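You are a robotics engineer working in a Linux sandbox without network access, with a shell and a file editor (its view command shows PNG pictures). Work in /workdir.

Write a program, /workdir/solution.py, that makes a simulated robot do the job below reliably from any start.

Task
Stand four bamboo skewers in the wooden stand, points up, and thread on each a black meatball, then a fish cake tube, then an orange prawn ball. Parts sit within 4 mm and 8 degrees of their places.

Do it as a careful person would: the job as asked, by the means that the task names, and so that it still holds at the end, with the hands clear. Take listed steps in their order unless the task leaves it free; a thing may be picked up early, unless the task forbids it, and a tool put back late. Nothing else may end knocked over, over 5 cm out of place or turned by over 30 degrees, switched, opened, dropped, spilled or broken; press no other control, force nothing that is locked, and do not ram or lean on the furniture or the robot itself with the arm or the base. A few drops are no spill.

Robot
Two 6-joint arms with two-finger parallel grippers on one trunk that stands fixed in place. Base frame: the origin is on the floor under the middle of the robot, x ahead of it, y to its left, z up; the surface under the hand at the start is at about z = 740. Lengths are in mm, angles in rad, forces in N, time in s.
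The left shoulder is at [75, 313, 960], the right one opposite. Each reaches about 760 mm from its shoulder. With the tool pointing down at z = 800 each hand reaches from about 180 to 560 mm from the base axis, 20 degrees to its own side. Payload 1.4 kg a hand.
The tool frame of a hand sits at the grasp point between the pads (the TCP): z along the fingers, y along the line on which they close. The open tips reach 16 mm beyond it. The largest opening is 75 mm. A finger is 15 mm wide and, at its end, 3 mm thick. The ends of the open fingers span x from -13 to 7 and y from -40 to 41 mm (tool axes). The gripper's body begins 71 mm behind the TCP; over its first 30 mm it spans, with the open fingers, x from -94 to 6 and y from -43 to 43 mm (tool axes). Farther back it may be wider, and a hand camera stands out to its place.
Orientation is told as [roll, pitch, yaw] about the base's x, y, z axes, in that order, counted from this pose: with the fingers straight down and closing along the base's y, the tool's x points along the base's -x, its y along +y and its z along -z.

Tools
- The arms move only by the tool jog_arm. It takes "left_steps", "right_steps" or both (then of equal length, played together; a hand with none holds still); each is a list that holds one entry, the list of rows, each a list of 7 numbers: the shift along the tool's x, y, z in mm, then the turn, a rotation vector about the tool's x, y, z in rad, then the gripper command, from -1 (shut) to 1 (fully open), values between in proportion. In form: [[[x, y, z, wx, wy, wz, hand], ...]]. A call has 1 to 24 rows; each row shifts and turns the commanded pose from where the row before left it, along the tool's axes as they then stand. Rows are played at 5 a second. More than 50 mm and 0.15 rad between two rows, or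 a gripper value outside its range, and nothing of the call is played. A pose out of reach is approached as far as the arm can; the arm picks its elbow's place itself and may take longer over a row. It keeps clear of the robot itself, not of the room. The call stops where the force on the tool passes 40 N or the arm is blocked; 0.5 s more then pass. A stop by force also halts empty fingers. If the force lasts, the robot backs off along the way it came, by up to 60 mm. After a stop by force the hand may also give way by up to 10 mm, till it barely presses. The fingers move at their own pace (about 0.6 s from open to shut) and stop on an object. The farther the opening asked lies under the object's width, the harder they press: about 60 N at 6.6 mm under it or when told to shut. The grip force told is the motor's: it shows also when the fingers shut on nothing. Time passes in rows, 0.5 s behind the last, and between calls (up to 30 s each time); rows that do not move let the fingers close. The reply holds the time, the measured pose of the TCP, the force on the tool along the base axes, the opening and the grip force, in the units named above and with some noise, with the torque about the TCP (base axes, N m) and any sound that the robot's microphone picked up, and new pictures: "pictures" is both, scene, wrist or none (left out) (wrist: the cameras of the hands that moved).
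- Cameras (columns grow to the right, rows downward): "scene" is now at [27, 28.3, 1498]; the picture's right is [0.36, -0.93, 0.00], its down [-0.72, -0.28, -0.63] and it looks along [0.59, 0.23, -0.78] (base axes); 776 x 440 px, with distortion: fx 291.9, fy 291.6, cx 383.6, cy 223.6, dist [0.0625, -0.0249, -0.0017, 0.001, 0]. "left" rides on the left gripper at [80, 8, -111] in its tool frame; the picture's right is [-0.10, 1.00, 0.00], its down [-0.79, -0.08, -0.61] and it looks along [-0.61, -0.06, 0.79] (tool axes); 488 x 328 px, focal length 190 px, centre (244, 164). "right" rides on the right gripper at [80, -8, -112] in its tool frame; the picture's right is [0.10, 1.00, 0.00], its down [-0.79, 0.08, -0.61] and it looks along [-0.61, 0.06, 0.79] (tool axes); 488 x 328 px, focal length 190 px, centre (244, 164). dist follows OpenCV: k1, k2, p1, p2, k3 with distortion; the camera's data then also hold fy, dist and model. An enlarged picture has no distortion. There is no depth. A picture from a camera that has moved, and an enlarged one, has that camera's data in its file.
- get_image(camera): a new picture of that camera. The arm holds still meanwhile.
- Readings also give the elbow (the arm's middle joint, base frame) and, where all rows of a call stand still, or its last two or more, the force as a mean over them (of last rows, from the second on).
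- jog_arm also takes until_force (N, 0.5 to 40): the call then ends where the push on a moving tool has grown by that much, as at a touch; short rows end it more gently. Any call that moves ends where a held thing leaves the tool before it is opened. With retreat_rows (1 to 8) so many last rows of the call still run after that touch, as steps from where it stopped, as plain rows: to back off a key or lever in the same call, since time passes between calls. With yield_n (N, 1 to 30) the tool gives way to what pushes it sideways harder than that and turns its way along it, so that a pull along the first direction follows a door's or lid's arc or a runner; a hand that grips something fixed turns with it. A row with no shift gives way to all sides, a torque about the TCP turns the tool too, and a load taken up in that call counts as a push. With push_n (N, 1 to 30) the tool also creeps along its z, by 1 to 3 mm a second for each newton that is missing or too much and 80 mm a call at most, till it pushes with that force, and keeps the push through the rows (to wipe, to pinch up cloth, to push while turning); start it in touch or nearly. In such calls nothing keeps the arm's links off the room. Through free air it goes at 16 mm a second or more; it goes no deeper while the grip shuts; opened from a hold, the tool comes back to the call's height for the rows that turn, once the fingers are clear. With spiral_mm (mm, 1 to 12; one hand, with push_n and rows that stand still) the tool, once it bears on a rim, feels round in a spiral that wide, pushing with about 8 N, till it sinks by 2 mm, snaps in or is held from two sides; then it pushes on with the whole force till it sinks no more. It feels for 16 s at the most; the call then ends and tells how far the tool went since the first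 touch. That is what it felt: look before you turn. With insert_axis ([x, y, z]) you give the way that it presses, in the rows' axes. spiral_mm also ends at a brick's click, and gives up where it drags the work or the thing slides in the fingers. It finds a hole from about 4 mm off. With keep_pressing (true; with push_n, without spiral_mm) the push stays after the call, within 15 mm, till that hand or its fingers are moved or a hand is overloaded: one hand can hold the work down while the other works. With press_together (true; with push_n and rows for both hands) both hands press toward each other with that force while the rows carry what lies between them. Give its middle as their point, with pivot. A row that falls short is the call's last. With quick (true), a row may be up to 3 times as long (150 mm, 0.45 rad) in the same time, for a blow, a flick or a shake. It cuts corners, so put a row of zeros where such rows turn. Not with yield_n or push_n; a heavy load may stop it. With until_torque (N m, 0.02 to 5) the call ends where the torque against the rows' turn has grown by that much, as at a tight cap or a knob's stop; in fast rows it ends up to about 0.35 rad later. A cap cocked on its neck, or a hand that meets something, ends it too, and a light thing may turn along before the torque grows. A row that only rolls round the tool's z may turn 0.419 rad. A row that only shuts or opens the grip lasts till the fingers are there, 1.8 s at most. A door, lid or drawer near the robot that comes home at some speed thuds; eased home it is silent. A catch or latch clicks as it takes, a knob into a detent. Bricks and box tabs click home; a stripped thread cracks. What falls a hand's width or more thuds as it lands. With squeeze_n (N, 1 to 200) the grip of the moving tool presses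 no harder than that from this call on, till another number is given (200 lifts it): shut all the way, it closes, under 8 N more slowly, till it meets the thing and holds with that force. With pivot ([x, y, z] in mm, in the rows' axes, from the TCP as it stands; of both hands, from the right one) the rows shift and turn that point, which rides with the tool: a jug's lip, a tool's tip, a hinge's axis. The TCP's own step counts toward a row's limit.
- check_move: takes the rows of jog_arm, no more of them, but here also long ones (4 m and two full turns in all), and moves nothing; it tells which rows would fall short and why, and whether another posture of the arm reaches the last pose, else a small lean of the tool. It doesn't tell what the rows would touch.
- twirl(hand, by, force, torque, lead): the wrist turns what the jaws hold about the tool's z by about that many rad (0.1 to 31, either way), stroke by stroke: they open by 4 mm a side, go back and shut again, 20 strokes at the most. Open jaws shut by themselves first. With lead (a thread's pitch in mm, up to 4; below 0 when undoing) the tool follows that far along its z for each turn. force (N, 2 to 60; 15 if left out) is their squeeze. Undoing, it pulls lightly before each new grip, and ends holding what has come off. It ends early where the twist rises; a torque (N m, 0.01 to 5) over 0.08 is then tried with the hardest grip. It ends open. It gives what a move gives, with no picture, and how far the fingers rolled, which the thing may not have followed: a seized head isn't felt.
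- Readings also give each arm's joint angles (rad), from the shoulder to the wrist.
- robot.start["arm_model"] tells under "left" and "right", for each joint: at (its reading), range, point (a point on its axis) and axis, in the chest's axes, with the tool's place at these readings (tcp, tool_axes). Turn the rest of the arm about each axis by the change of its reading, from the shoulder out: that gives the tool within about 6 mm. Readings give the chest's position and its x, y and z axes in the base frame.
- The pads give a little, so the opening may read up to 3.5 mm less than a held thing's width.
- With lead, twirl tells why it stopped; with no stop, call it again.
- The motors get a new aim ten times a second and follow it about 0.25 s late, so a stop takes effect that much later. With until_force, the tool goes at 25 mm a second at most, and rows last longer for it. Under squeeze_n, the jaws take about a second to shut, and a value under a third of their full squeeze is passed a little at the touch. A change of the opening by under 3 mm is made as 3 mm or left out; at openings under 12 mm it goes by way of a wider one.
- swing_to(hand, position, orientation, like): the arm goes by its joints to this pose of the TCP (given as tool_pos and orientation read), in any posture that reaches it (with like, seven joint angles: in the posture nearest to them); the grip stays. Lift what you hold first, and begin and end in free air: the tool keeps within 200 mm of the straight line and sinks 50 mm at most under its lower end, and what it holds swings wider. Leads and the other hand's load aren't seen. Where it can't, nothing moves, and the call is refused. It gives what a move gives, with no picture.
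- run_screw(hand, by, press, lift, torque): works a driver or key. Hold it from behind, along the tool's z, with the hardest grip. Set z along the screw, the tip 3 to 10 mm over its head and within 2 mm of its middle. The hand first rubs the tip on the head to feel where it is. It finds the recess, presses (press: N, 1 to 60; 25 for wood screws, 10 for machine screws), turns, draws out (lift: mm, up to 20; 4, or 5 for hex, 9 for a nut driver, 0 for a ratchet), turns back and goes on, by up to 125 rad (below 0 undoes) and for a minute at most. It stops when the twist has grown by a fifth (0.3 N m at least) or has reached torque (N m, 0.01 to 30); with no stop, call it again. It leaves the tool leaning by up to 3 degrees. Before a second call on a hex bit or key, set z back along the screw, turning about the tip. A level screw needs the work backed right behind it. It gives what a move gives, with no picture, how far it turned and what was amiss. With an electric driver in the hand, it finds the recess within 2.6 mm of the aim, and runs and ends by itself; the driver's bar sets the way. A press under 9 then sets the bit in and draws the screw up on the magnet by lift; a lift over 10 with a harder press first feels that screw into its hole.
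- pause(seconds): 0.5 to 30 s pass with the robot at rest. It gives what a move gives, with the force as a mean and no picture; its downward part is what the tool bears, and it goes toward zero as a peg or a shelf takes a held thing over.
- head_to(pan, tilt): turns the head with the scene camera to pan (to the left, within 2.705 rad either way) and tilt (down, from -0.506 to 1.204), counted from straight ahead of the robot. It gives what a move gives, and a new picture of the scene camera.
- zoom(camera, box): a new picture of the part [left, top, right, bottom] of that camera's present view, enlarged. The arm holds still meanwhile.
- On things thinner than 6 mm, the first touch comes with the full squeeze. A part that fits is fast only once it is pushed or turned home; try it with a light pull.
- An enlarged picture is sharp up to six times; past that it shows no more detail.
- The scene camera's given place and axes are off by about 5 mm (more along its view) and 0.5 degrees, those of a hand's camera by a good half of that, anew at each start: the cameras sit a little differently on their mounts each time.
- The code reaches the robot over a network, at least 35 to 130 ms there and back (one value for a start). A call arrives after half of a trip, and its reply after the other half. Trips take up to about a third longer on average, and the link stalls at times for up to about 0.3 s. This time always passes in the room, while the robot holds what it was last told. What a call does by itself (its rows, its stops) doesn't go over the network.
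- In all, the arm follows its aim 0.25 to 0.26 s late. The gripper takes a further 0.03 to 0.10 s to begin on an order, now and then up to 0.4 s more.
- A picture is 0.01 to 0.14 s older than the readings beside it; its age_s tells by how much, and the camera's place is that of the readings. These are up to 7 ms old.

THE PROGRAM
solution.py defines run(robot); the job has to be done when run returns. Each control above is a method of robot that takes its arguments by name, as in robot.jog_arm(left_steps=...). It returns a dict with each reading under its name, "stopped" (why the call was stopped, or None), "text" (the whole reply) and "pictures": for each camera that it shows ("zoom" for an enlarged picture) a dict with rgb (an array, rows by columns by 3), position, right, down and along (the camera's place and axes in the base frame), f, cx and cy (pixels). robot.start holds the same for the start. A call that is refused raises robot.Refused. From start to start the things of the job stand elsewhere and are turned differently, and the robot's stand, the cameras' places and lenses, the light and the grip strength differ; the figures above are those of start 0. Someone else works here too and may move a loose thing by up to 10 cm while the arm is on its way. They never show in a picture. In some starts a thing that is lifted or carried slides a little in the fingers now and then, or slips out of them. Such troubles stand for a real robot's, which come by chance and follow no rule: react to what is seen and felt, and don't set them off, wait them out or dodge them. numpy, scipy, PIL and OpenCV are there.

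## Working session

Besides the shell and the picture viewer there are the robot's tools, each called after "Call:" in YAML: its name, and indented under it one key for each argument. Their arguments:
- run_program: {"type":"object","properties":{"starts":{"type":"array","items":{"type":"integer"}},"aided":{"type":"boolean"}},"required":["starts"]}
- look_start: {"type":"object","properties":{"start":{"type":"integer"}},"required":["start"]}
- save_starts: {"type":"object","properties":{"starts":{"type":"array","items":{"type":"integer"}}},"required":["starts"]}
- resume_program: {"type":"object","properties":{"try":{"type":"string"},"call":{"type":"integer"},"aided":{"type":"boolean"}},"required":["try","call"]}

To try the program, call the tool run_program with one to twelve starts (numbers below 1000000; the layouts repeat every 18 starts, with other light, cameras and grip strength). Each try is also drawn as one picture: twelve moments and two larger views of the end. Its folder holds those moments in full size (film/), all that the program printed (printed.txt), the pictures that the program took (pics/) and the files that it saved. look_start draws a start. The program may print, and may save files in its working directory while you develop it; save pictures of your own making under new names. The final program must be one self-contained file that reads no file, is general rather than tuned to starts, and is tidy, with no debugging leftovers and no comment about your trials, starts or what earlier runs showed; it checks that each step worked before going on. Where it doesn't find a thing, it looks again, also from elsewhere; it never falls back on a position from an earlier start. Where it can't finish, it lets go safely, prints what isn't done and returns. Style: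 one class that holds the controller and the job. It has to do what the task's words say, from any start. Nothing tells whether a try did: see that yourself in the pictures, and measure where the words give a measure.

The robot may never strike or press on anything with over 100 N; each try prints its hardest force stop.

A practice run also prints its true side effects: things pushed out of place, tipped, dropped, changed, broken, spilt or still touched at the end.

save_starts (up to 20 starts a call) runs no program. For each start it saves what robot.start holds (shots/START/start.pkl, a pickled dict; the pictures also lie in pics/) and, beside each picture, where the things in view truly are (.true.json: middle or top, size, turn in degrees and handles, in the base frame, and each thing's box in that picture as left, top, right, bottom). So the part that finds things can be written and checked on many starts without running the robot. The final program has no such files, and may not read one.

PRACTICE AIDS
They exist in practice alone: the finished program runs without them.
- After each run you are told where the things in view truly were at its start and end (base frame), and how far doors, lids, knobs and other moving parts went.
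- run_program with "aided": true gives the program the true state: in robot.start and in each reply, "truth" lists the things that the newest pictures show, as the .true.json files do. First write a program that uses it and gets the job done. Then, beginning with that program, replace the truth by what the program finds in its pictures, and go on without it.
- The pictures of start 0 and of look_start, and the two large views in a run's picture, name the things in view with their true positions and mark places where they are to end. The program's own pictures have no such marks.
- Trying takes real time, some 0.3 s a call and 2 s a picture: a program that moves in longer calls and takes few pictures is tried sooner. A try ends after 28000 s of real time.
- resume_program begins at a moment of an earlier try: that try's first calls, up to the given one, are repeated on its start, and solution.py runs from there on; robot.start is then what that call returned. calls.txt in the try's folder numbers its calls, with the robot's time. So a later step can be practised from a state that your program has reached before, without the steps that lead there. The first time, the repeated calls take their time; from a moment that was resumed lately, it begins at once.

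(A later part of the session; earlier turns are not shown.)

```bash
cd /workdir && cat src/60_handle.py
```

```text
    # ------------------------------------------------------------------ gripping and letting go

    def approach(self, arm, thing, point, axes, way_in):
        """Travel to where the hand comes at a point of a thing from, with the other arm watching."""
        self.watch(self.other(arm))
        self.busy = arm
        target = gripping(carry(thing.pose, point) + way_in, axes)
        if abs(arm.width - thing.kind.opening) > 3:
            self.set_opening(arm, thing.kind.opening)
        self.travel(arm, target)
        arm.way_out = target

    def sight(self, arm, thing, point):
        """Find a thing anew in the hand's own picture, so that the two agree. Returns the picture."""
        self.look(arm)
        if thing.kind is SKEWER:
            view = self.look_closely(arm, carry(thing.pose, point), 80)
            place, share = self.fit_thing(thing, [view], np.diag([1.5, 1.5, 1.0, 0.8 * DEG, 0.8 * DEG, 0]), LEAN_PIVOT)
        else:
            view = self.look_closely(arm, thing.pose[:3, 3], 35)
            place, share = self.fit_thing(thing, [view], np.diag([2.0, 2.0, 1.5, 0, 0, 0]))
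        if share < (0.68 if thing.kind is TUBE else 0.5):
            raise RuntimeError(f"the {thing.kind.name} is no longer where it was seen")
        thing.pose = place
        return view

    def close_on(self, arm, thing, point, axes):
        """Bring the pads about a point of a thing, and grip it gently."""
        self.glide(arm, gripping(carry(thing.pose, point) + 3 * UP, axes))
        self.sight(arm, thing, point)
        if not any(self.settle(arm, GRASP, carry(thing.pose, point), allowed, tries=5) for allowed in GRIP_TOLERANCES):
            raise RuntimeError(f"the {arm.name} hand didn't come to rest at the {thing.kind.name}")
        hold = inverse(self.tool(arm)) @ thing.pose
        axes, by_ends = hold[:3, :3], abs(hold[1, 2]) > 0.9
        if not self.grip(arm, thing.kind, by_ends):
            self.set_opening(arm, thing.kind.opening)
            raise RuntimeError(f"the {arm.name} fingers don't feel the {thing.kind.name}")
        if thing.kind.body is not BALL and not by_ends:
            axes = turn_onto(axes[:, 2], unit(axes[:, 2] * [1, 0, 1])) @ axes
        arm.load, arm.hold = thing, pose(carry(hold, point) * [1, 0, 1] - axes @ point, axes)
        self.carry_load(arm)

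    def let_go(self, arm):
        self.set_opening(arm, arm.load.kind.opening)
        arm.load = None

    def draw_back(self, arm):
        """Leave a tight spot by the way that the hand came in."""
        way_out, arm.way_out = arm.way_out, None
        if way_out is not None:
            self.glide(arm, way_out, 8)

    def close_views(self, arm, point, half_width):
        """A point as the arm's own camera and that of the watching arm see it."""
        self.look(arm)
        return [self.look_closely(eye, point, half_width) for eye in (arm, self.other(arm))]

    def measure_load(self, arm, views):
        """Find how the load sits between the fingers, in which it may have slid or turned."""
        thing, side = arm.load, self.tool(arm)[:3, 1]
        across = unit(np.cross(side, thing.pose[:3, 2]))
        axes = np.transpose([across, side, np.cross(across, side)])
        shifts, turns = (2, 0.8, 2), (0, 5 * (thing.kind is TUBE), 0)
        if thing.kind is SKEWER:
            shifts, turns = (2, 0.8, 10), (1, 3, 3)
        spread = block_diag(axes * shifts, axes * turns * DEG)
        pivot, best, most = carry(inverse(arm.hold), GRASP), None, 0.45 if self.feels_load(arm) else 0.58
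        for turned, wider in ((0, 1), (0, 3), (0, 2), (5, 2), (-5, 2), (10, 2), (-10, 2), (15, 2), (-15, 2)):
            turning = pose(GRASP, turn([0, turned * turns[1] * DEG, 0])) @ pose(-GRASP)
            thing.pose = self.tool(arm) @ turning @ arm.hold
            place, share = self.fit_thing(thing, views, wider * spread, pivot)
            if share - 0.04 * (wider - 1) - 0.005 * abs(turned) > most:
                best, most = place, share
            if most > 0.75:
                break
        if best is not None:
            arm.hold = inverse(self.tool(arm)) @ best
        self.carry_load(arm)
        if best is None:
            raise RuntimeError(f"the {thing.kind.name} doesn't show in the {arm.name} hand")

    def check_load(self, arm):
        """A load that is held too lightly to be felt must show in the hand's picture."""
        if not self.feels_load(arm):
            self.look(arm)
            self.measure_load(arm, [self.look_closely(arm, arm.load.pose[:3, 3], 60)])

    def forget_load(self, arm):
        self.skewers = [skewer for skewer in self.skewers if skewer is not arm.load]
        self.parts = [part for part in self.parts if part is not arm.load]
        arm.load = None

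    # ------------------------------------------------------------------ skewers

    @staticmethod
    def slot_visits(slot, hold):
        """Tool poses with a skewer over a slot and in it, and after letting go."""
        inside = slot @ inverse(hold)
        return [shifted(inside, 42 * UP), inside, shifted(inside, 40 * np.cross(UP, inside[..., :3, 1]))]

    def fetch_skewer(self):
        """Draw a skewer from the holder with a grip that suits a free slot."""
        grips = tool_axes(np.arange(-50, 61, 5) * DEG, np.arange(30, 56, 5) * DEG).reshape(-1, 3, 3)
        waiting = [skewer for skewer in self.skewers if skewer.slot is None]
        for (_, slot), skewer, arm in product(self.free_slots(), waiting, (self.right, self.left)):
            holds = inverse(gripping(carry(skewer.pose, SKEWER_GRIP), grips)) @ skewer.pose
            visits = self.slot_visits(slot, holds) + self.slot_visits(skewer.pose, holds)
            scores = self.rate(arm, visits, SKEWER.opening, self.things(skewer))
            if scores.max() > 0:
                break
        else:
            raise RuntimeError("no further skewer is within reach")
        axes = grips[scores.argmax()]
        self.approach(arm, skewer, SKEWER_GRIP, axes, 40 * np.cross(UP, axes[:, 1]))
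        self.sight(arm, skewer, SKEWER_GRIP)
        self.close_on(arm, skewer, SKEWER_GRIP, axes)
        arm.way_out = shifted(self.tool(arm), 42 * UP)
        self.draw_back(arm)
        self.check_load(arm)

    def insert_skewer(self, arm, slot):
        """Stand the held skewer in a slot and let go of it."""
        skewer = arm.load
        self.travel(arm, shifted(slot, 50 * UP) @ inverse(arm.hold))
        self.watch(self.other(arm))
        rim = slot[:3, 3] + (STAND[1, 2] - STAND_FLOOR) * UP
        for _ in range(6):
            self.draw_back(arm)
            self.glide(arm, shifted(slot, 41 * UP) @ inverse(arm.hold), 7)
            arm.way_out = self.tool(arm)
            self.measure_load(arm, self.close_views(arm, carry(skewer.pose, TIP / 2), 115))
            askew = np.linalg.norm(difference(skewer.pose, slot)[3:]) > 2.5 * DEG
            if askew or not self.enter(arm, arm.hold[:3, 3], rim, 6, 0.7):
                continue
            self.measure_load(arm, self.close_views(arm, carry(skewer.pose, TIP / 2), 115))
            if skewer.pose[2, 3] < rim[2] - 2.5 and np.linalg.norm((skewer.pose[:3, 3] - rim)[:2]) < 3:
                break
        else:
            raise RuntimeError("the skewer didn't go into its slot")
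        for height in (11, 2):
            self.glide(arm, shifted(slot, height * UP) @ inverse(arm.hold), 4)
        self.settle(arm, carry(arm.hold, SKEWER_GRIP), carry(slot, SKEWER_GRIP) + 1.5 * UP, (1.0, 1.0, 2.0), tries=4)
        self.let_go(arm)
        skewer.pose, arm.way_out = slot, self.slot_visits(slot, arm.hold)[-1]
        self.draw_back(arm)
        if not self.measure_skewer(skewer, self.close_views(arm, carry(slot, TIP / 2), 115), slot):
            raise RuntimeError("the skewer doesn't show in its slot")

    def stand_skewer(self, arm, slots):
        """Stand the held skewer in the first of these slots that it can reach."""
        for index, slot in slots:
            either_way = slot @ pose(axes=turn([0 * UP, np.pi * UP]))
            scores = self.rate(arm, self.slot_visits(either_way, arm.hold), SKEWER.opening, self.things())
            if scores.max() > 0:
                skewer = arm.load
                self.insert_skewer(arm, either_way[scores.argmax()])
                skewer.slot = index
                return
        raise RuntimeError("no free slot is within reach with the skewer as it is held")

    # ------------------------------------------------------------------ food

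    @staticmethod
    def way_in(axes):
        return 45 * UP + 15 * np.cross(UP, axes[..., 1])

    @staticmethod
    def headings(arm, point):
        return bearing(point - arm.points[0]) + np.arange(-84, 85, 12) * DEG

    @staticmethod
    def is_upright(part):
        return abs(part.pose[2, 2]) > np.cos(10 * DEG)

    @staticmethod
    def upright_tilt(axis):
        """The tool's tilt at which a held axis, given in the tool frame, is upright."""
        return (np.arctan2(axis[..., 0], axis[..., 2]) + 75 * DEG) % np.pi - 75 * DEG

    def rate_grips(self, arm, part, tilts, things, makeshift=False):
        """Scores and tool axes of the grips across a part's hole, by tilt and heading.

        A makeshift grip takes a lying tube by its ends, and a ball from any side.
        """
        centre = part.pose[:3, 3] + 1.5 * UP
        headings = bearing(part.pose[:3, 2]) + np.array([0, np.pi]) + makeshift * np.pi / 2
        if self.is_upright(part) or (makeshift and part.kind is not TUBE):
            headings = self.headings(arm, centre)
        grips = tool_axes(headings, tilts)
        visits = [gripping(centre, grips), gripping(centre + self.way_in(grips), grips)]
        return self.rate(arm, visits, FOOD_OPENING, things, centre[2] - 10), grips

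    def rate_threading(self, arm, skewer, kind, tilts):
        """Scores and tool axes of the ways to thread a kind of food on a skewer, by tilt and heading."""
        tip = carry(skewer.pose, TIP)
        grips = tool_axes(self.headings(arm, tip)[3:-3], tilts)
        visits = [gripping(tip + height * UP, grips) for height in (38, kind.release - TIP[2])]
        return self.rate(arm, visits, FOOD_OPENING, self.things(skewer, *self.food_on(skewer))), grips

    def rests_flat(self, part):
        """Whether a part stands upright, and not propped against the board's edge."""
        gap = box_distance(BOARD, carry(inverse(self.board), part.pose[:3, 3]))
        return self.is_upright(part) and (part.pose[2, 3] > BOARD_Z + 8 or gap > part.kind.radius + 1.2)

    def skewers_to_be(self):
        return self.standing() + [Record(kind=SKEWER, pose=slot, slot=index) for index, slot in self.free_slots()]

    def threading_scores(self, skewers, kind=TUBE):
        """For each arm and tilt, how well it can thread on the hardest of these skewers."""
        return [np.min([self.rate_threading(arm, skewer, kind, THREADING_TILTS)[0].max(1) for skewer in skewers], 0)
                for arm in self.arms]

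    def plan_threading(self, part, threading_scores):
        """The best arm and grip for threading a part, with all skewers standing. Its score is 0 if there is none."""
        best = Record(score=0.0)
        for arm, limits in zip(self.arms, threading_scores):
            tilts = THREADING_TILTS[limits > 0]
            if len(tilts) and self.rests_flat(part):
                scores, grips = self.rate_grips(arm, part, tilts, self.things(part) + self.skewers_to_be())
                scores = np.minimum(scores, limits[limits > 0, None]) + 0.05 * scores
                scores *= 1 - 0.2 * np.abs(tilts[:, None] - 35 * DEG) + 0.02 * (arm is self.busy)
                if scores.max() > best.score:
                    best = Record(score=scores.max(), arm=arm, part=part, axes=grips.reshape(-1, 3, 3)[scores.argmax()])
        return best

    def plan_moving(self, part):
        """The same for setting a part down elsewhere, upright if it can."""
        best = Record(score=0.0)
        for makeshift, arm in product((False, True), self.arms):
            scores, grips = self.rate_grips(arm, part, ALL_TILTS, self.things(part), makeshift)
            needed = self.upright_tilt(part.pose[:3, 2] @ grips)
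            scores *= 0.001 if makeshift else np.exp(-np.maximum(np.abs(needed - 15 * DEG) - 30 * DEG, 0) / (15 * DEG))
            if scores.max() > best.score:
                best = Record(score=scores.max(), arm=arm, part=part, axes=grips.reshape(-1, 3, 3)[scores.argmax()])
        return best

    def fetch_food(self, plan, skewer):
        """Pick a part up for a skewer, or for setting it down again if that is None.

        If a closer look shows its hole to lie otherwise than thought, it is left for a new plan.
        """
        arm, part, axes = plan.arm, plan.part, plan.axes
        point = 1.5 * part.pose[2, :3]
        self.approach(arm, part, point, axes, self.way_in(axes))
        axis = part.pose[:3, 2]
        self.doubted.append(part.pose[:3, 3])
        self.orient(part, self.sight(arm, part, point))
        if abs(axis @ part.pose[:3, 2]) > np.cos(15 * DEG) or len(part.views) > 4:
            self.close_on(arm, part, 1.5 * part.pose[2, :3], axes)
            arm.bound_for = None if skewer is None else skewer.slot
            self.draw_back(arm)
            self.check_load(arm)
        self.doubted.pop()
        arm.way_out, part.sure = None, True

    def free_spots(self, arm):
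        """Level places, the handiest first, with nothing near them."""
        spots = carry(self.board, np.mgrid[-260:100:20, -400:401:20, 0:1].reshape(3, -1).T)
        spots[:, 2] = self.floor_under(spots)
        rings = spots[:, None] + 32 * np.array([turn(UP * angle)[:, 0] for angle in np.arange(8) * np.pi / 4])
        free = np.all(self.floor_under(rings) == spots[:, 2:], 1) & (spots[:, 2] <= BOARD_Z)
        balls = np.vstack([self.clutter, *map(self.placed_spheres, self.things())])
        free &= np.all(cdist(spots, balls[:, :3]) - balls[:, 3] > 45, 1)
        free &= ~self.behind_fixtures(self.scene, spots, 25)
        spots = spots[free]
        cost = np.abs(np.linalg.norm((spots - arm.points[0])[:, :2], axis=1) - 430)
        return spots[np.argsort(cost + 0.3 * np.linalg.norm(spots - self.stand[:3, 3], axis=1))]

    def plan_setting_down(self, arm):
        """Where the held part can be set down, upright if it can, and the tool's pose for it."""
        part, needed = arm.load, self.upright_tilt(arm.hold[:3, 2])
        tilts = sorted([needed, *ALL_TILTS], key=lambda tilt: (abs(tilt - 12 * DEG) > 45 * DEG, abs(tilt - needed)))
        threading_scores = self.threading_scores(self.skewers_to_be())
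        for tilt, spot in product(tilts[:8], self.free_spots(arm)[:120:4]):
            placed = Record(kind=part.kind, pose=pose(spot + part.kind.half * UP))
            scores, grips = self.rate_grips(arm, placed, tilt, self.things())
            if scores.max() > 0.8 and self.plan_threading(placed, threading_scores).score > 0.8:
                axes = grips[scores.argmax()]
                return pose(placed.pose[:3, 3] + UP - axes @ arm.hold[:3, 3], axes)
        raise RuntimeError(f"there is no place to set the {part.kind.name} down")

    def set_down(self, arm):
        """Set the held part down where it can be picked up for threading."""
        target = self.plan_setting_down(arm)
        self.travel(arm, shifted(target, self.way_in(target[:3, :3])))
        arm.way_out = self.tool(arm)
        self.look(arm)
        self.check_load(arm)
        self.glide(arm, shifted(target, 5 * UP), 8)
        centre = arm.load.pose[:3, 3]
        rest = np.r_[centre[:2], self.floor_under(centre) + arm.load.kind.half + 0.5]
        self.settle(arm, arm.hold[:3, 3], rest, (4, 4, 1.0), tries=3)
        self.let_go(arm)
        self.draw_back(arm)

    @staticmethod
    def carrying(arm, centre, axes):
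        """The tool's pose, with axes near these, at which the held part is upright and has this centre."""
        held = axes @ arm.hold[:3, 2]
        axes = turn_onto(held * np.sign(held[2]), UP) @ axes
        return pose(centre - axes @ arm.hold[:3, 3], axes)

    def sight_threading(self, arm, skewer):
        """Find the held part and the skewer in the same pictures. Returns the part's centre in the skewer's frame."""
        views = self.close_views(arm, carry(skewer.pose, TIP), 70)
        self.measure_load(arm, views)
        if not self.measure_skewer(skewer, views, self.slots()[skewer.slot]):
            raise RuntimeError("the skewer is no longer where it was seen")
        return carry(inverse(skewer.pose), arm.load.pose[:3, 3])

    def thread(self, arm, skewer):
        """Slip the held part over a skewer's point and bring it to its seat. Returns whether it went on."""
        part, misses = arm.load, 0
        for _ in range(6):
            tilt = self.upright_tilt(arm.hold[:3, 2])
            scores, grips = self.rate_threading(arm, skewer, part.kind, tilt)
            if scores.max() == 0 or np.abs(THREADING_TILTS - tilt).min() > 8 * DEG or misses == 2:
                break
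            axes = grips[scores.argmax()]
            self.travel(arm, self.carrying(arm, carry(skewer.pose, TIP) + 38 * UP, axes))
            self.watch(self.other(arm))
            self.glide(arm, self.carrying(arm, carry(skewer.pose, TIP) + 28 * UP, axes), 7)
            arm.way_out = self.tool(arm)
            self.sight_threading(arm, skewer)
            mouth = carry(arm.hold, -part.kind.half * np.sign(part.pose[2, 2]) * UP)
            if abs(part.pose[2, 2]) > np.cos(6 * DEG) and self.enter(arm, mouth, carry(skewer.pose, TIP), 11, 1.0):
                centre = self.sight_threading(arm, skewer)
                if np.linalg.norm(centre[:2]) < 4 and centre[2] < TIP[2] + part.kind.half - 6:
                    self.glide(arm, self.carrying(arm, carry(skewer.pose, TIP) - 12 * UP, axes), 4)
                    self.seat(arm, skewer, skewer.pose[:3, 3])
                    return True
                misses += 1
            self.draw_back(arm)
        return False

    def seat(self, arm, skewer, foot):
        """Bring the part on a skewer down over a point at the skewer's foot, let go of it and see that it sits."""
        part, slot, axes = arm.load, self.slots()[skewer.slot], self.tool(arm)[:3, :3]
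        goal = foot + part.kind.release * UP
        for height in np.linspace(part.pose[2, 3] - goal[2], 0, int(abs(part.pose[2, 3] - goal[2]) / 14) + 2)[1:]:
            self.glide(arm, self.carrying(arm, goal + (height + 1) * UP, axes), 4)
        self.measure_load(arm, self.close_views(arm, part.pose[:3, 3], 50))
        self.settle(arm, arm.hold[:3, 3], goal, (0.7, 0.9, 1.5), tries=5)
        self.let_go(arm)
        part.skewer, part.pose = skewer, skewer.pose @ pose(part.kind.seat * UP)
        arm.way_out = shifted(self.tool(arm), 65 * UP)
        self.draw_back(arm)
        views = self.close_views(arm, carry(slot, 95 * UP), 90)
        self.measure_skewer(skewer, views, slot)
        if not self.is_seated(part, views):
            raise RuntimeError(f"the {part.kind.name} doesn't show in its seat")

    def straighten(self, skewer):
        """Take a full skewer that leans by its last part, and set it upright with that as a counterweight."""
        part = max(self.food_on(skewer), key=lambda part: part.kind.seat)
        choices = [(arm, *self.rate_threading(arm, skewer, part.kind, THREADING_TILTS[2:6])) for arm in self.arms]
        arm, scores, grips = max(choices, key=lambda choice: choice[1].max())
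        if scores.max() == 0:
            raise RuntimeError("a skewer that leans is not within reach")
        axes = grips.reshape(-1, 3, 3)[scores.argmax()]
        self.approach(arm, part, np.zeros(3), axes, 65 * UP)
        self.watch(self.other(arm))
        self.sight(arm, part, np.zeros(3))
        self.close_on(arm, part, np.zeros(3), axes)
        part.skewer, arm.bound_for = None, skewer.slot
        self.seat(arm, skewer, skewer.pose[:3, 3] - HOLE_PLAY * unit(skewer.pose[:3, 2] * [1, 1, 0]))
```

View /workdir/runs/053_start121/film.png

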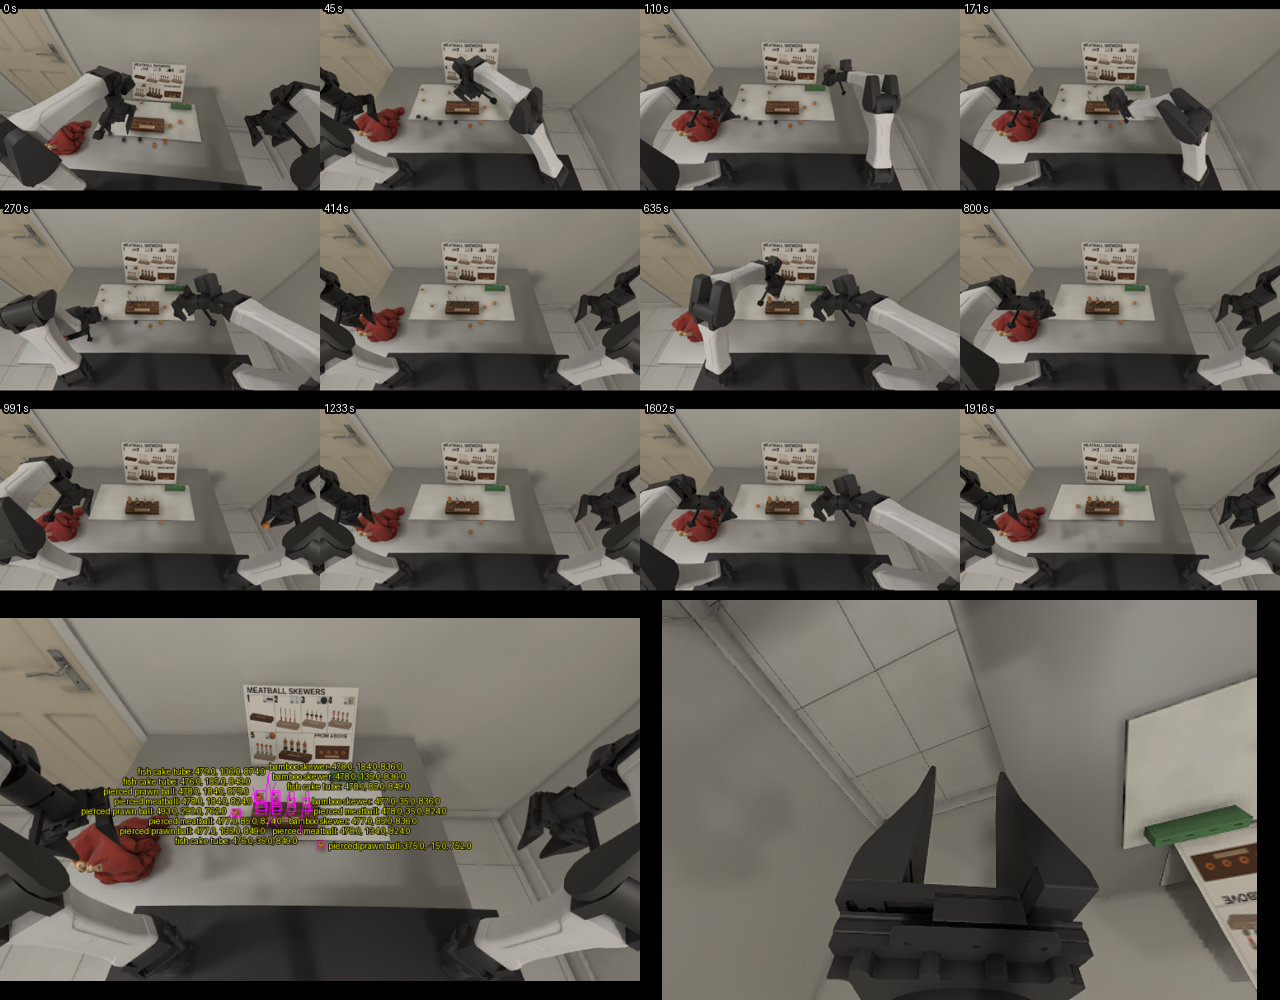

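```bash
cd /workdir && cat dev/hooks.py && cat dev/state.py && cat dev/build.sh
```

```text
import pickle, traceback, time as _time, builtins
np.set_printoptions(precision=2, suppress=True, linewidth=220)
KEEP_VIEWS = True
RESUME = None
import io
CONSTS = dict(SKEWER=SKEWER, MEATBALL=MEATBALL, TUBE=TUBE, PRAWN=PRAWN)
class Spy:
    def __init__(s, r): s.r = r; s.start = r.start; s.truth = []; s.Refused = r.Refused; s.calls = 0; s.pics = 0
    def __getattr__(s, n):
        def f(**k):
            out = getattr(s.r, n)(**k); s.calls += 1; s.pics += len(out.get('pictures') or {})
            if out.get('truth') and out.get('pictures'): s.truth = out['truth']
            return out
        return f
def fmt(x):
    if isinstance(x, Record):
        if hasattr(x, 'side'): return x.name
        if hasattr(x, 'kind'): return '%s%s' % (x.kind.name, np.round(x.pose[:3, 3], 1))
        if hasattr(x, 'body'): return x.name
        if hasattr(x, 'score'): return 'plan(%s %s %.2f)' % (x.arm.name, fmt(x.part), x.score)
        return 'view'
    if isinstance(x, np.ndarray):
        if x.shape == (4, 4): return 'P%s z%s' % (np.round(x[:3, 3], 1), np.round(x[:3, 2], 3))
        if x.size > 8: return 'array'
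        return str(x)
    if isinstance(x, (list, tuple)): return '[' + ','.join(map(fmt, x)) + ']'
    if isinstance(x, float): return '%.2f' % x
    return str(x)[:30]
class Dev(SkewerJob):
    depth = 0
    def say(s, *a):
        s.logf.write('%6.1f c%-4d %s%s\n' % (s.reply['clock'], s.robot.calls, ' ' * s.depth, ' '.join(map(str, a)))); s.logf.flush()
    def __init__(s, robot):
        s.logf = open('log.txt', 'w'); s.kept = []; s.W = None
        s.images, s.packs, s.snaps = {}, [], {}
        if RESUME:
            s.robot, s.reply = robot, robot.start; s.restore(*RESUME)
        else: super().__init__(robot)
    def snapshot(s):
        job = s
        class P(pickle.Pickler):
            def persistent_id(self, o):
                for n, c in CONSTS.items():
                    if o is c: return n
                if isinstance(o, np.ndarray) and o.ndim == 3 and o.size > 100000:
                    if id(o) not in job.images: job.images[id(o)] = (len(job.packs), o); job.packs.append(cv2.imencode('.png', np.clip(o, 0, 255).astype(np.uint8))[1])
                    used.add(id(o)); return job.images[id(o)][0]
        used = set(); f = io.BytesIO()
        P(f).dump({k: v for k, v in vars(s).items() if k not in ('robot', 'logf', 'kept', 'images', 'packs', 'snaps', 'reply', 'troubles')})
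        s.images = {k: v for k, v in s.images.items() if k in used}
        s.snaps[s.robot.calls] = f.getvalue()
    def restore(s, run, call):
        snaps, packs = pickle.load(open('/workdir/runs/%s/snaps.pkl' % run, 'rb'))
        class U(pickle.Unpickler):
            def persistent_load(self, n): return CONSTS[n] if isinstance(n, str) else cv2.imdecode(packs[n], cv2.IMREAD_UNCHANGED).astype(np.float32)
        vars(s).update(U(io.BytesIO(snaps[call])).load()); s.robot.calls = call; s.troubles = (RuntimeError, ValueError, s.robot.Refused)
        vars(s).setdefault('doubted', [])
        for a in s.arms: vars(a).setdefault('adrift', False)
        for p in s.parts: vars(p).setdefault('sure', True)
    def do_next_step(s):
        s.snapshot(); s.say('STEP'); return super().do_next_step()
    def keep(s, tag, **extra):
        st = {a.name: dict(q=a.q.copy(), read=a.read.copy(), width=a.width, mount=a.mount, errors=a.errors.copy(), play=a.play.copy(), fix=a.tool_fix,
                           load=None if a.load is None else a.load.kind.name, hold=getattr(a, 'hold', None), calibrated=a.calibrated) for a in s.arms}
        things = [(t.kind.name, t.pose.copy()) for t in s.skewers + s.parts]
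        s.kept.append(dict(tag=tag, call=s.robot.calls, arms=st, stand=s.stand, holder=s.holder, board=s.board, things=things, truth=s.robot.truth, W=s.world(), **extra))
        return len(s.kept) - 1
    def pack(s, v):
        if not hasattr(v, 'packed'):
            v.packed = cv2.imencode('.png', np.clip(v.rgb, 0, 255).astype(np.uint8))[1]
        return {k: x for k, x in vars(v).items() if k != 'rgb'}
    def world(s):
        if s.stand is None: return None
        if s.W is None and s.scene_fix is not None and s.skewers:
            y0 = min((-40, 60, 110), key=lambda y: abs(y - s.stand[1, 3]))
            s.W = s.stand @ inverse(flat_pose(477, y0, 0))
        return s.W
    def vs_truth(s, kind, place):
        if s.world() is None: return ''
        name = 'bamboo' if kind is SKEWER else kind.name
        p = carry(place, TIP / 2 if kind is SKEWER else np.zeros(3))
        c = [(carry(s.W, t['centre']), t) for t in s.robot.truth if name in t['name'] and 'centre' in t]
        if not c: return ''
        q, t = min(c, key=lambda c: np.linalg.norm(c[0] - p))
        return 'est-true %s tilt %.1f/%.1f' % (np.round(p - q, 1), np.arccos(min(abs(place[2, 2]), 1)) / DEG, t.get('tilt', -1))
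    def fit_thing(s, thing, views, spread, pivot=(0, 0, 0)):
        place, share = super().fit_thing(thing, views, spread, pivot)
        if not getattr(s, 'quiet', False) and (share > 0.3 or s.depth < 1 or not getattr(s, 'surveying', False)):
            n = s.keep('fit', kind=thing.kind.name, before=thing.pose.copy(), place=place, share=share, spread=spread, pivot=np.array(pivot, float),
                       index=[t is thing for t in s.skewers + s.parts], held=[a.name for a in s.arms if a.load is thing], views=[s.pack(v) for v in views] if KEEP_VIEWS else [])
            d = difference(place, thing.pose)
            s.say('fit#%d' % n, thing.kind.name, 'share %.2f' % share, 'moved', d[:3], d[3:] / DEG, s.vs_truth(thing.kind, place))
        return place, share
    def find_skewers(s, *a):
        s.surveying = True; super().find_skewers(*a); s.surveying = False
    def examine(s, *a):
        s.quiet = True
        part = super().examine(*a)
        s.quiet = False
        if part is not None: s.say('found' if part.sure else 'found DOUBT', fmt(part), part.pose[:3, 2], s.vs_truth(part.kind, part.pose))
        return part
    def look(s, arm):
        a = s.tool(arm); ok = super().look(arm); e = difference(s.tool(arm), a)
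        n = s.keep('look', hand=arm.name, ok=ok, views=[s.pack(arm.whole)] if KEEP_VIEWS and not ok else [])
        s.say('look#%d' % n, arm.name, ok, e[:3], e[3:] / DEG)
        return ok
    def drive(s, arm, path):
        q0 = arm.q.copy(); ok = super().drive(arm, path)
        want = s.chain(arm, np.array(path[-1]))[0]; e = difference(s.chain(arm, arm.q)[0], want)
        s.say('drive', arm.name, len(path), 'dq', np.round((path[-1] - q0) * 1000).astype(int), 'err', np.round((arm.q - path[-1]) * 1000, 1), e[:3], 'F', s.reply[arm.name + '_wrist_force'], 'w', arm.width, s.reply[arm.name + '_finger_force'], s.reply['stopped'] or '')
        return ok
    def verdict(s):
        T = s.robot.r.get_image(camera='scene').get('truth')
        if not T or s.stand is None: return ''
        y0 = min((-40, 60, 110), key=lambda y: abs(y - s.stand[1, 3])); out = []
        for y in STAND_SLOTS:
            for n, z in (('bamboo', 836), ('meatball', 824), ('tube', 849.5), ('prawn', 875)):
                c = [(np.linalg.norm(np.subtract(t['centre'], [477, y0 + y, z])), min(t['tilt'], 180 - t['tilt'])) for t in T if n in t['name'] and 'centre' in t]
                out.append(min(c) if c else (999, 0))
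        out = np.array(out); return 'WORST %.1f mm %d deg' % tuple(out.max(0))
    def set_opening(s, arm, opening, *o):
        super().set_opening(arm, opening, *o)
        s.say('opening', arm.name, '%.1f' % opening, o, '->', arm.width, s.reply[arm.name + '_finger_force'], s.reply['stopped'] or '')
    def take_readings(s, reply):
        super().take_readings(reply)
        t = reply.get('text', '')
        for key in ('sound', 'heard', 'thud', 'slid', 'left the'):
            if key in t: s.say('TEXT', ' | '.join(l for l in t.splitlines() if key in l)[:200]); break
def traced(name):
    inner = getattr(SkewerJob, name)
    def f(s, *a, **k):
        s.say(name, *map(fmt, a)); s.depth += 1
        try:
            r = inner(s, *a, **k)
            if r is not None: s.say('=', fmt(r))
            return r
        except RuntimeError as e:
            if not hasattr(e, 'seen'): e.seen = True; s.say('RAISE', e)
            raise
        finally: s.depth -= 1
    setattr(Dev, name, f)
for _n in ('survey calibrate travel glide settle enter watch fetch_skewer insert_skewer fetch_food thread set_down close_on let_go sight_threading '
           'recover find_fixtures overlook seat straighten give_up inspect').split():
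    if hasattr(SkewerJob, _n): traced(_n)
def run(robot):
    j = Dev(Spy(robot)); t0 = _time.process_time()
    try: j.run()
    except Exception: traceback.print_exc(); j.say(traceback.format_exc())
    finally:
        print(j.verdict(), 'clock %.0f calls %d pics %d cpu %.0f' % (j.reply['clock'], j.robot.calls, j.robot.pics, _time.process_time() - t0))
        pickle.dump(j.kept, open('keep.pkl', 'wb')); pickle.dump((j.snaps, j.packs), open('snaps.pkl', 'wb'))
import sys,pickle,glob,io,numpy as np
exec(open('/workdir/main.py').read()); exec(open('/workdir/dev/hooks.py').read().split('def run(robot)')[0])
class R:
    class Refused(Exception): pass
    calls=0; truth=[]
def state(run,call=None):
    j=Dev.__new__(Dev); j.robot=R(); j.reply={'clock':0}; j.logf=io.StringIO(); j.kept=[]; j.W=None
    snaps=pickle.load(open('/workdir/runs/%s/snaps.pkl'%run,'rb'))[0]
    call=max(c for c in snaps if call is None or c<=call); j.restore(run,call); j.call=call
    return j
def put(j,arm,q):
    arm.q=np.array(q,float); arm.read=j.chain(arm,arm.q)[0]
#!/bin/bash
# build.sh [extra files appended]
cd /workdir; cat src/[0-9]*.py > main.py; cat main.py "$@" > solution.py; python3 -m py_compile solution.py
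```

```bash
cd /workdir && head -5 runs/053_start121/calls.txt && grep -n head_to runs/053_start121/calls.txt | head -40; ls runs/053_start121/pics | grep scene | grep png | tr '\n' ' '
```

```text
1 2.2 s jog_arm
2 5.4 s jog_arm
3 6.6 s head_to
4 6.6 s zoom
5 6.9 s zoom
3:3 6.6 s head_to
000_scene.png 004_scene.png 
```

```bash
cd /workdir && cat src/30_see.py
```

```text
    # ------------------------------------------------------------------ pictures

    @staticmethod
    def view_of(picture):
        axes = turn(turn_vector(np.transpose([picture["right"], picture["down"], picture["along"]])))
        return Record(rgb=np.asarray(picture["rgb"], np.float32), pose=pose(picture["position"], axes), f=picture["f"],
                      centre=np.array([picture["cx"], picture["cy"]], float), white=np.ones(3))

    def enlarge(self, camera, whole, middle, half_width):
        """An enlarged picture about a pixel of the camera's whole view."""
        size = np.array(whole.rgb.shape[1::-1], float)
        half = size * np.clip(half_width / size[0], 1 / 12, 0.5)
        middle = np.clip(middle, half, size - half)
        box = [int(round(v)) for v in (*(middle - half), *(middle + half))]
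        return self.view_of(self.robot.zoom(camera=camera, box=box)["pictures"]["zoom"])

    def scene_view(self, point, half_width):
        """The scene camera's picture of so many mm to each side of a point."""
        whole = with_pose(self.scene, self.scene.pose @ self.scene_fix)
        distance = np.linalg.norm(point - whole.pose[:3, 3])
        view = self.enlarge("scene", whole, project(whole, point), whole.f * half_width / distance)
        view.pose = view.pose @ self.scene_fix
        view.white, view.arms = self.scene.white, self.arms_in_sight(view)
        return view

    def as_hand_view(self, arm, view):
        view.read = arm.read @ arm.mount
        view.pose = self.bend(arm, arm.q, arm.play, arm.errors) @ view.read
        view.arms = self.arms_in_sight(view)
        return view

    def arms_in_sight(self, view):
        """Spheres for what the arms now cover of a view."""
        found = []
        for arm in self.arms:
            middles, radii = self.arm_spheres(arm, self.tool(arm)[None], arm.q[None], arm.width, loaded=False)
            found.append(spheres(middles[0], radii + (1.0 if arm.calibrated else 5.0)))
        found = np.vstack(found)
        return found[np.linalg.norm(found[:, :3] - view.pose[:3, 3], axis=1) > found[:, 3] + 8]

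    def covered(self, view, points, but=None):
        """Which points the arms, the skewers or the food hide in a view."""
        balls = [view.arms] + [self.placed_spheres(thing) for thing in self.skewers + self.parts if thing is not but]
        return hidden_by_spheres(np.vstack(balls), view.pose[:3, 3], points)

    def look(self, arm):
        """Take the hand camera's whole picture and learn from it where the hand is."""
        self.play_rows(arm, [], 1, pictures="wrist")
        arm.whole = self.as_hand_view(arm, self.view_of(self.reply["pictures"][arm.name]))
        return self.locate_hand(arm, arm.whole)

    def look_closely(self, arm, point, half_width):
        """The hand camera's picture of so many mm to each side of a point."""
        whole = with_pose(arm.whole, self.tool(arm) @ inverse(arm.tool_fix) @ arm.mount)
        depth = (point - whole.pose[:3, 3]) @ whole.pose[:3, 2]
        view = self.enlarge(arm.name, whole, project(whole, point), whole.f * half_width / depth)
        view.white = arm.whole.white
        return self.as_hand_view(arm, view)

    def fixture_edges(self, view, step=4.0):
        """Edge points of stand, holder and board that the view shows, with normals to the brighter side."""
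        eye, groups = view.pose[:3, 3], []
        stand = box_outline(STAND, carry(inverse(self.stand), eye), step)
        holder = box_outline(HOLDER, carry(inverse(self.holder), eye), step)
        board_eye = carry(inverse(self.board), eye)
        sides = [2] + [1] * int(board_eye[1] > BOARD[0, 1] + 40) + [3] * int(board_eye[1] < BOARD[1, 1] - 40)
        label, board = rim_outline(LABEL, range(4), step), rim_outline(BOARD, sides, 2 * step)
        for body, place, outline, sign in ((0, self.stand, stand, 1), (0, self.stand, label, -1),
                                           (1, self.holder, holder, 1), (2, self.board, board, -1)):
            points = carry(place, outline[0])
            pixels, normals = picture_normals(view, points, outline[1] @ place[:3, :3].T, outline[2] @ place[:3, :3].T)
            seen = in_picture(view, pixels, 3) & ((points - eye) @ view.pose[:3, 2] > 20)
            grown = np.array([[-3.0], [3.0]])
            if body > 0:
                seen &= ~hidden_by_box(STAND + grown, self.stand, eye, points)
            if body > 1:
                seen &= ~hidden_by_box(HOLDER + grown, self.holder, eye, points)
            seen &= ~self.covered(view, points)
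            groups.append((points[seen], pixels[seen], sign * normals[seen], np.full(seen.sum(), body)))
        return [np.concatenate(column) for column in zip(*groups)]

    def match_fixtures(self, view, reach):
        """Fixture edge points, where the picture shows them, normals, bodies, and the share found."""
        points, pixels, normals, bodies = self.fixture_edges(view)
        light = view.rgb[..., 1:].mean(-1)
        light = blurred((light / max(np.median(light), 1.0)) ** 1.5, 0.7)
        found, height = find_steps(light, pixels, normals, reach)
        good = height > 0.035
        return points[good], found[good], normals[good], bodies[good], len(points)

    def rough_hand_pose(self, view, spread):
        """Search for the camera pose that lays the stand and holder on their colours."""
        red, yellow = hues(blurred(view.rgb, 1.0) / view.white)
        free = blurred(view.rgb[..., 0], 1.0) > 0.3 * np.percentile(view.rgb[..., 0], 80)
        brown = blurred(np.where((red > 0.08) & (yellow > 0.04), 1.0, -1.0 * free), 1.5)
        green = blurred(np.where(red < -0.1, 1.0, -1.0 * free), 1.5)
        top = np.mgrid[-41:42:8, -112:113:8, 788:789].reshape(3, -1).T
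        around = box_outline(STAND + [[-4], [4]], carry(inverse(self.stand), view.pose[:3, 3]), 6)[0]
        marks = [(brown, 1.0, carry(self.stand, top[box_distance(LABEL, top) > 3])),
                 (brown, -1.0, carry(self.stand, around)),
                 (brown, -0.3, carry(self.stand, spaced(np.array([-34, -48, 788]), [-34, 48, 788], 6))),
                 (green, 0.4, carry(self.holder, np.mgrid[-12:13:8, -76:77:8, 780:781].reshape(3, -1).T))]

        def score(step):
            moved, total = with_pose(view, nudged(view.pose, step)), -0.004 * np.sum(np.linalg.solve(spread, step) ** 2)
            for image, weight, points in marks:
                pixels = project(moved, points)
                total += weight * np.mean(sample(image, pixels) * in_picture(view, pixels))
            return total

        mean, covariance = np.zeros(6), spread @ spread.T
        for _ in range(14):
            steps = self.random.multivariate_normal(mean, covariance, 120)
            best = steps[np.argsort([-score(step) for step in steps])[:18]]
            covariance = 0.7 * (best - mean).T @ (best - mean) / len(best) + 0.3 * covariance
            mean = best.mean(0)
        return mean

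    def locate_hand(self, arm, view):
        """Match the fixtures in a hand picture and update the arm's errors. Returns whether it matched."""
        prior = view.pose
        slope = np.stack([difference(self.bend(arm, arm.q, arm.play, arm.errors + 0.01 * step) @ view.read, prior)
                          for step in np.diag(ERROR_SPREAD)], 1) / (0.01 * ERROR_SPREAD)
        expected = slope @ arm.covariance @ slope.T + np.diag([0.1, 0.1, 0.1, 0.0004, 0.0004, 0.0004]) ** 2
        spread = np.linalg.cholesky(expected)
        doubt = view.f * np.sqrt(np.trace(expected[3:, 3:]) + np.trace(expected[:3, :3]) / 250 ** 2)
        view.white = self.white_of(view)
        step = self.rough_hand_pose(view, spread) if doubt > 4 else np.zeros(6)
        for reach in (5, 3, 2, 1.5) if doubt > 1.2 else (3, 2, 1.5):
            points, found, normals, _, total = self.match_fixtures(with_pose(view, nudged(prior, step)), reach)
            if len(points) < 30:
                return False
            noise = 0.2 * np.sqrt(max(len(points) / 40, 1))

            def errors(x, start=step):
                moved = with_pose(view, nudged(prior, start + x))
                return np.sum((project(moved, points) - found) * normals, -1) / noise

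            scale = reach / 5 / noise
            step = step + robust_fit(errors, 3 * spread, scale)[0]
        near = np.abs(errors(0, step)) * noise < 0.6
        points, found, normals = points[near], found[near], normals[near]
        if len(points) < max(30, 0.45 * total):
            return False
        step, left = robust_fit(lambda x: errors(x, 0), spread, 1e3)
        if step @ np.linalg.solve(expected, step) > 60:
            return False
        gain = arm.covariance @ slope.T @ np.linalg.inv(expected)
        arm.errors = arm.errors + gain @ step
        arm.covariance = arm.covariance - gain @ (expected - left) @ gain.T
        view.pose = self.bend(arm, arm.q, arm.play, arm.errors) @ view.read
        self.carry_load(arm)
        return True

    @staticmethod
    def find_fingertips(arm, views):
        """Where the hand truly sits before its camera, or None. Only the fingers are dark in all the views."""
        own = with_pose(views[0], arm.mount)
        light = blurred(np.max([view.rgb[..., 1] for view in views], 0), 0.7)
        tips = (FINGERTIP + [0, arm.width / 2, 0]) * [[1, -1, 1], [1, 1, 1]]
        ray = rays(own, np.stack(np.indices(light.shape)[::-1], -1) + 0.5)
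        on_back = arm.mount[:3, 3] + ray * (FINGERTIP[0] - arm.mount[0, 3]) / ray[..., :1]
        found = []
        for tip in tips:
            near = (np.abs(on_back - tip) < [1, 14, 22]).all(-1)
            dark, bright = np.percentile(light[near], [3, 70])
            labels = cv2.connectedComponents((near & (light < (dark + bright) / 2)).astype(np.uint8))[1]
            counts = np.bincount(labels[near & (on_back[..., 2] < tip[2] - 18)], minlength=2)
            finger = labels == 1 + counts[1:].argmax()
            end = finger & (on_back[..., 2] > on_back[finger, 2].max(initial=0) - 3)
            if bright < 2 * dark or not end.any() or not 1.5 < np.ptp(on_back[end, 1]) < 5:
                return None
            found.append(np.argwhere(end).mean(0)[::-1] + 0.5)
        base = pose(FINGERTIP * [1, 0, 1])

        def errors(x):
            return (project(own, carry(nudged(base, x) @ inverse(base), tips)) - found).ravel() / 0.3

        step = robust_fit(errors, np.diag(MOUNT_SPREAD), 1e3)[0]
        return nudged(base, step) @ inverse(base) if np.abs(step / MOUNT_SPREAD).max() < 4 else None

    @staticmethod
    def white_of(view):
        """The colour cast of a picture, from its brighter and nearly grey pixels."""
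        pixels = blurred(view.rgb, 1.5)[::3, ::3].reshape(-1, 3)
        red, yellow = hues(pixels)
        grey = pixels[(np.abs(red) < 0.09) & (np.abs(yellow) < 0.13) & (pixels[:, 1] > np.percentile(pixels[:, 1], 50))]
        return np.median((grey + 1) / (grey[:, 1:2] + 1), 0) if len(grey) else np.ones(3)

    # ------------------------------------------------------------------ the fixtures

    def find_block(self, view, mask, box):
        """The flat pose of the patch in the mask that best has this box's size, or None."""
        mask = cv2.morphologyEx(mask.astype(np.uint8), cv2.MORPH_OPEN, np.ones((3, 3)))
        size, best = box[1] - box[0], None
        for contour in cv2.findContours(mask, cv2.RETR_EXTERNAL, cv2.CHAIN_APPROX_NONE)[0]:
            pixels = contour[:, 0] + 0.5
            if len(pixels) < 30 or rays(view, pixels)[:, 2].max() > -0.3:
                continue
            ground = at_height(view, pixels, box[:, 2].mean())
            middle, sides, angle = cv2.minAreaRect(ground[:, :2].astype(np.float32))
            yaw = angle * DEG + (np.pi / 2 if sides[0] > sides[1] else 0)
            sight = np.r_[middle, box[:, 2].mean()] - view.pose[:3, 3]
            depth = size[0] + size[2] * abs(sight[0] / sight[2])
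            misfit = abs(max(sides) / size[1] - 1) + abs(min(sides) / depth - 1)
            if misfit < 0.5 and (best is None or misfit < best[0]):
                best = misfit, flat_pose(*middle, (yaw + np.pi / 2) % np.pi - np.pi / 2)

    def fit_fixtures(self, views, reaches, camera_spread):
        """Fit the scene camera's pose and the places of stand, holder and board; returns the share that matched."""
        spread = np.diag(np.r_[camera_spread, [20, 20, 0.1] * 3])
        for reach in reaches:
            matches = [self.match_fixtures(view, reach) for view in views]
            places = [self.stand, self.holder, self.board]
            total = difference(self.scene_fix, np.eye(4))

            def moved(x):
                return [nudged(place, np.r_[x[k:k + 2], 0, 0, 0, x[k + 2]]) for place, k in zip(places, (6, 9, 12))]

            def errors(x):
                changes = np.array([new @ inverse(old) for new, old in zip(moved(x), places)])
                rows = []
                for view, (points, found, normals, bodies, _) in zip(views, matches):
                    points = (changes[bodies, :3, :3] @ points[..., None])[..., 0] + changes[bodies, :3, 3]
                    seen = project(with_pose(view, view.pose @ nudged(np.eye(4), x[:6])), points)
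                    rows.append(np.sum((seen - found) * normals, -1) / 0.8)
                return np.r_[np.concatenate(rows), np.repeat((total + x[:6]) / SCENE_SPREAD / 5, 25)]

            x = robust_fit(errors, spread, reach / 4)[0]
            self.stand, self.holder, self.board = moved(x)
            self.scene_fix = self.scene_fix @ nudged(np.eye(4), x[:6])
            for view in views:
                view.pose = view.pose @ nudged(np.eye(4), x[:6])
        bodies = np.concatenate([match[3] for match in matches])
        near = np.abs(errors(x)[:len(bodies)]) < 1
        return near.sum() / sum(match[4] for match in matches) * (near[bodies == 0].sum() > 80)

    def fit_closely(self, wide, camera_spread):
        close = [self.scene_view(carry(place, [0, 0, 790]), 170) for place in (self.stand, self.holder)]
        return self.fit_fixtures([wide, *close], (5, 3, 2, 2), camera_spread) > 0.6

    def find_blocks(self, wide, camera_spread):
        """Find the brown stand and the green holder anew. Returns whether they matched."""
        red, yellow = hues(blurred(wide.rgb, 1.0) / wide.white)
        stand = self.find_block(wide, (red > 0.08) & (yellow > 0.04), STAND)
        holder = self.find_block(wide, red < -0.1, HOLDER)
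        if stand is None or holder is None:
            return False
        self.stand, self.holder = stand, holder
        for reaches in ((8, 6, 4, 2), (8, 4, 2)):
            self.board = self.holder @ pose(BOARD_FROM_HOLDER)
            self.fit_fixtures([wide], reaches, camera_spread)
        return self.fit_closely(wide, camera_spread)

    def find_fixtures(self):
        """Find the stand, the holder and the board; the first time, learn the scene camera's pose from them."""
        if self.stand is not None:
            wide, fixed = self.scene_view(carry(self.board, [-50, 0, BOARD_Z]), 600), np.zeros(6)
            if self.fit_closely(wide, fixed) or self.find_blocks(wide, fixed):
                return
        for pan, tilt in ((0.0, 0.95), (0.3, 0.9), (-0.3, 0.9), (0.0, 0.7)):
            self.scene = self.view_of(self.robot.head_to(pan=pan, tilt=tilt)["pictures"]["scene"])
            self.scene_fix = np.eye(4)
            wide = self.scene_view(at_height(self.scene, self.scene.centre, BOARD_Z), 600)
            wide.white = self.scene.white = self.white_of(wide)
            if self.find_blocks(wide, SCENE_SPREAD):
                return
        raise RuntimeError("the stand and the skewer holder were not found")
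```

```bash
cd /workdir && dev/build.sh dev/hooks.py && md5sum solution.py && grep -n "zoom" runs/053_start121/calls.txt | awk '{print $1}' | wc -l
```

```text
1987c44ae6510f7c4d715fd520df3605  solution.py
686
```

Call:
run_program:
  starts: [121]
  aided: true

```text
start 121: the program ran to its end; ended at 780 s after 674 calls; force stops 0; side effects: none; picture: runs/054_start121/film.png
truly, at the start (base frame, mm): bamboo skewer middle [662.0, -70.0, 834.0], turned -90.0 degrees; pierced meatball middle [365.0, 252.0, 752.0], turned 169.0 degrees; fish cake tube middle [619.0, 228.0, 763.0], turned 95.0 degrees; pierced prawn ball middle [349.0, 52.0, 752.0], turned -75.0 degrees; bamboo skewer middle [662.0, -110.0, 834.0], turned -90.0 degrees; pierced meatball middle [395.0, 349.0, 762.0], turned -64.0 degrees; pierced prawn ball middle [526.0, -119.0, 762.0], turned 117.0 degrees; bamboo skewer middle [662.0, -150.0, 834.0], turned -90.0 degrees; pierced meatball middle [408.0, 401.0, 762.0], turned 125.0 degrees; fish cake tube middle [689.0, 194.0, 763.0], turned 172.0 degrees; pierced prawn ball middle [487.0, -48.0, 762.0], turned 14.0 degrees; bamboo skewer middle [662.0, -190.0, 834.0], turned -90.0 degrees; pierced meatball middle [374.0, 149.0, 752.0], turned -14.0 degrees; pierced prawn ball middle [375.0, -15.0, 752.0], turned 179.0 degrees; skewer stand middle [477.0, 110.0, 769.0], turned -90.0 degrees; white work board middle [552.0, 110.0, 763.0], turned -90.0 degrees
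truly, at the end (base frame, mm): bamboo skewer middle [477.0, 35.0, 836.0], turned -92.0 degrees; pierced meatball middle [478.0, 135.0, 824.0], turned -178.0 degrees; fish cake tube middle [478.0, 136.0, 849.0], turned 106.0 degrees; pierced prawn ball middle [477.0, 185.0, 875.0], turned -51.0 degrees; bamboo skewer middle [477.0, 85.0, 836.0], turned -90.0 degrees; pierced meatball middle [477.0, 184.0, 824.0], turned -111.0 degrees; fish cake tube middle [478.0, 184.0, 849.0], turned -166.0 degrees; pierced prawn ball middle [477.0, 85.0, 875.0], turned 114.0 degrees; bamboo skewer middle [477.0, 135.0, 836.0], turned -90.0 degrees; pierced meatball middle [477.0, 85.0, 824.0], turned 104.0 degrees; fish cake tube middle [476.0, 35.0, 849.0], turned -176.0 degrees; pierced prawn ball middle [477.0, 136.0, 875.0], turned 32.0 degrees; bamboo skewer middle [477.0, 185.0, 836.0], turned -90.0 degrees; pierced meatball middle [478.0, 36.0, 824.0], turned -9.0 degrees; fish cake tube middle [477.0, 85.0, 849.0], turned -130.0 degrees; pierced prawn ball middle [477.0, 36.0, 875.0], turned -138.0 degrees
Looking again, as the left hand couldn't be located in its pictures.
All four skewers stand in the stand, each with a meatball, a tube and a prawn ball.
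WORST 1.5 mm 2 deg clock 780 calls 673 pics 318 cpu 52
```

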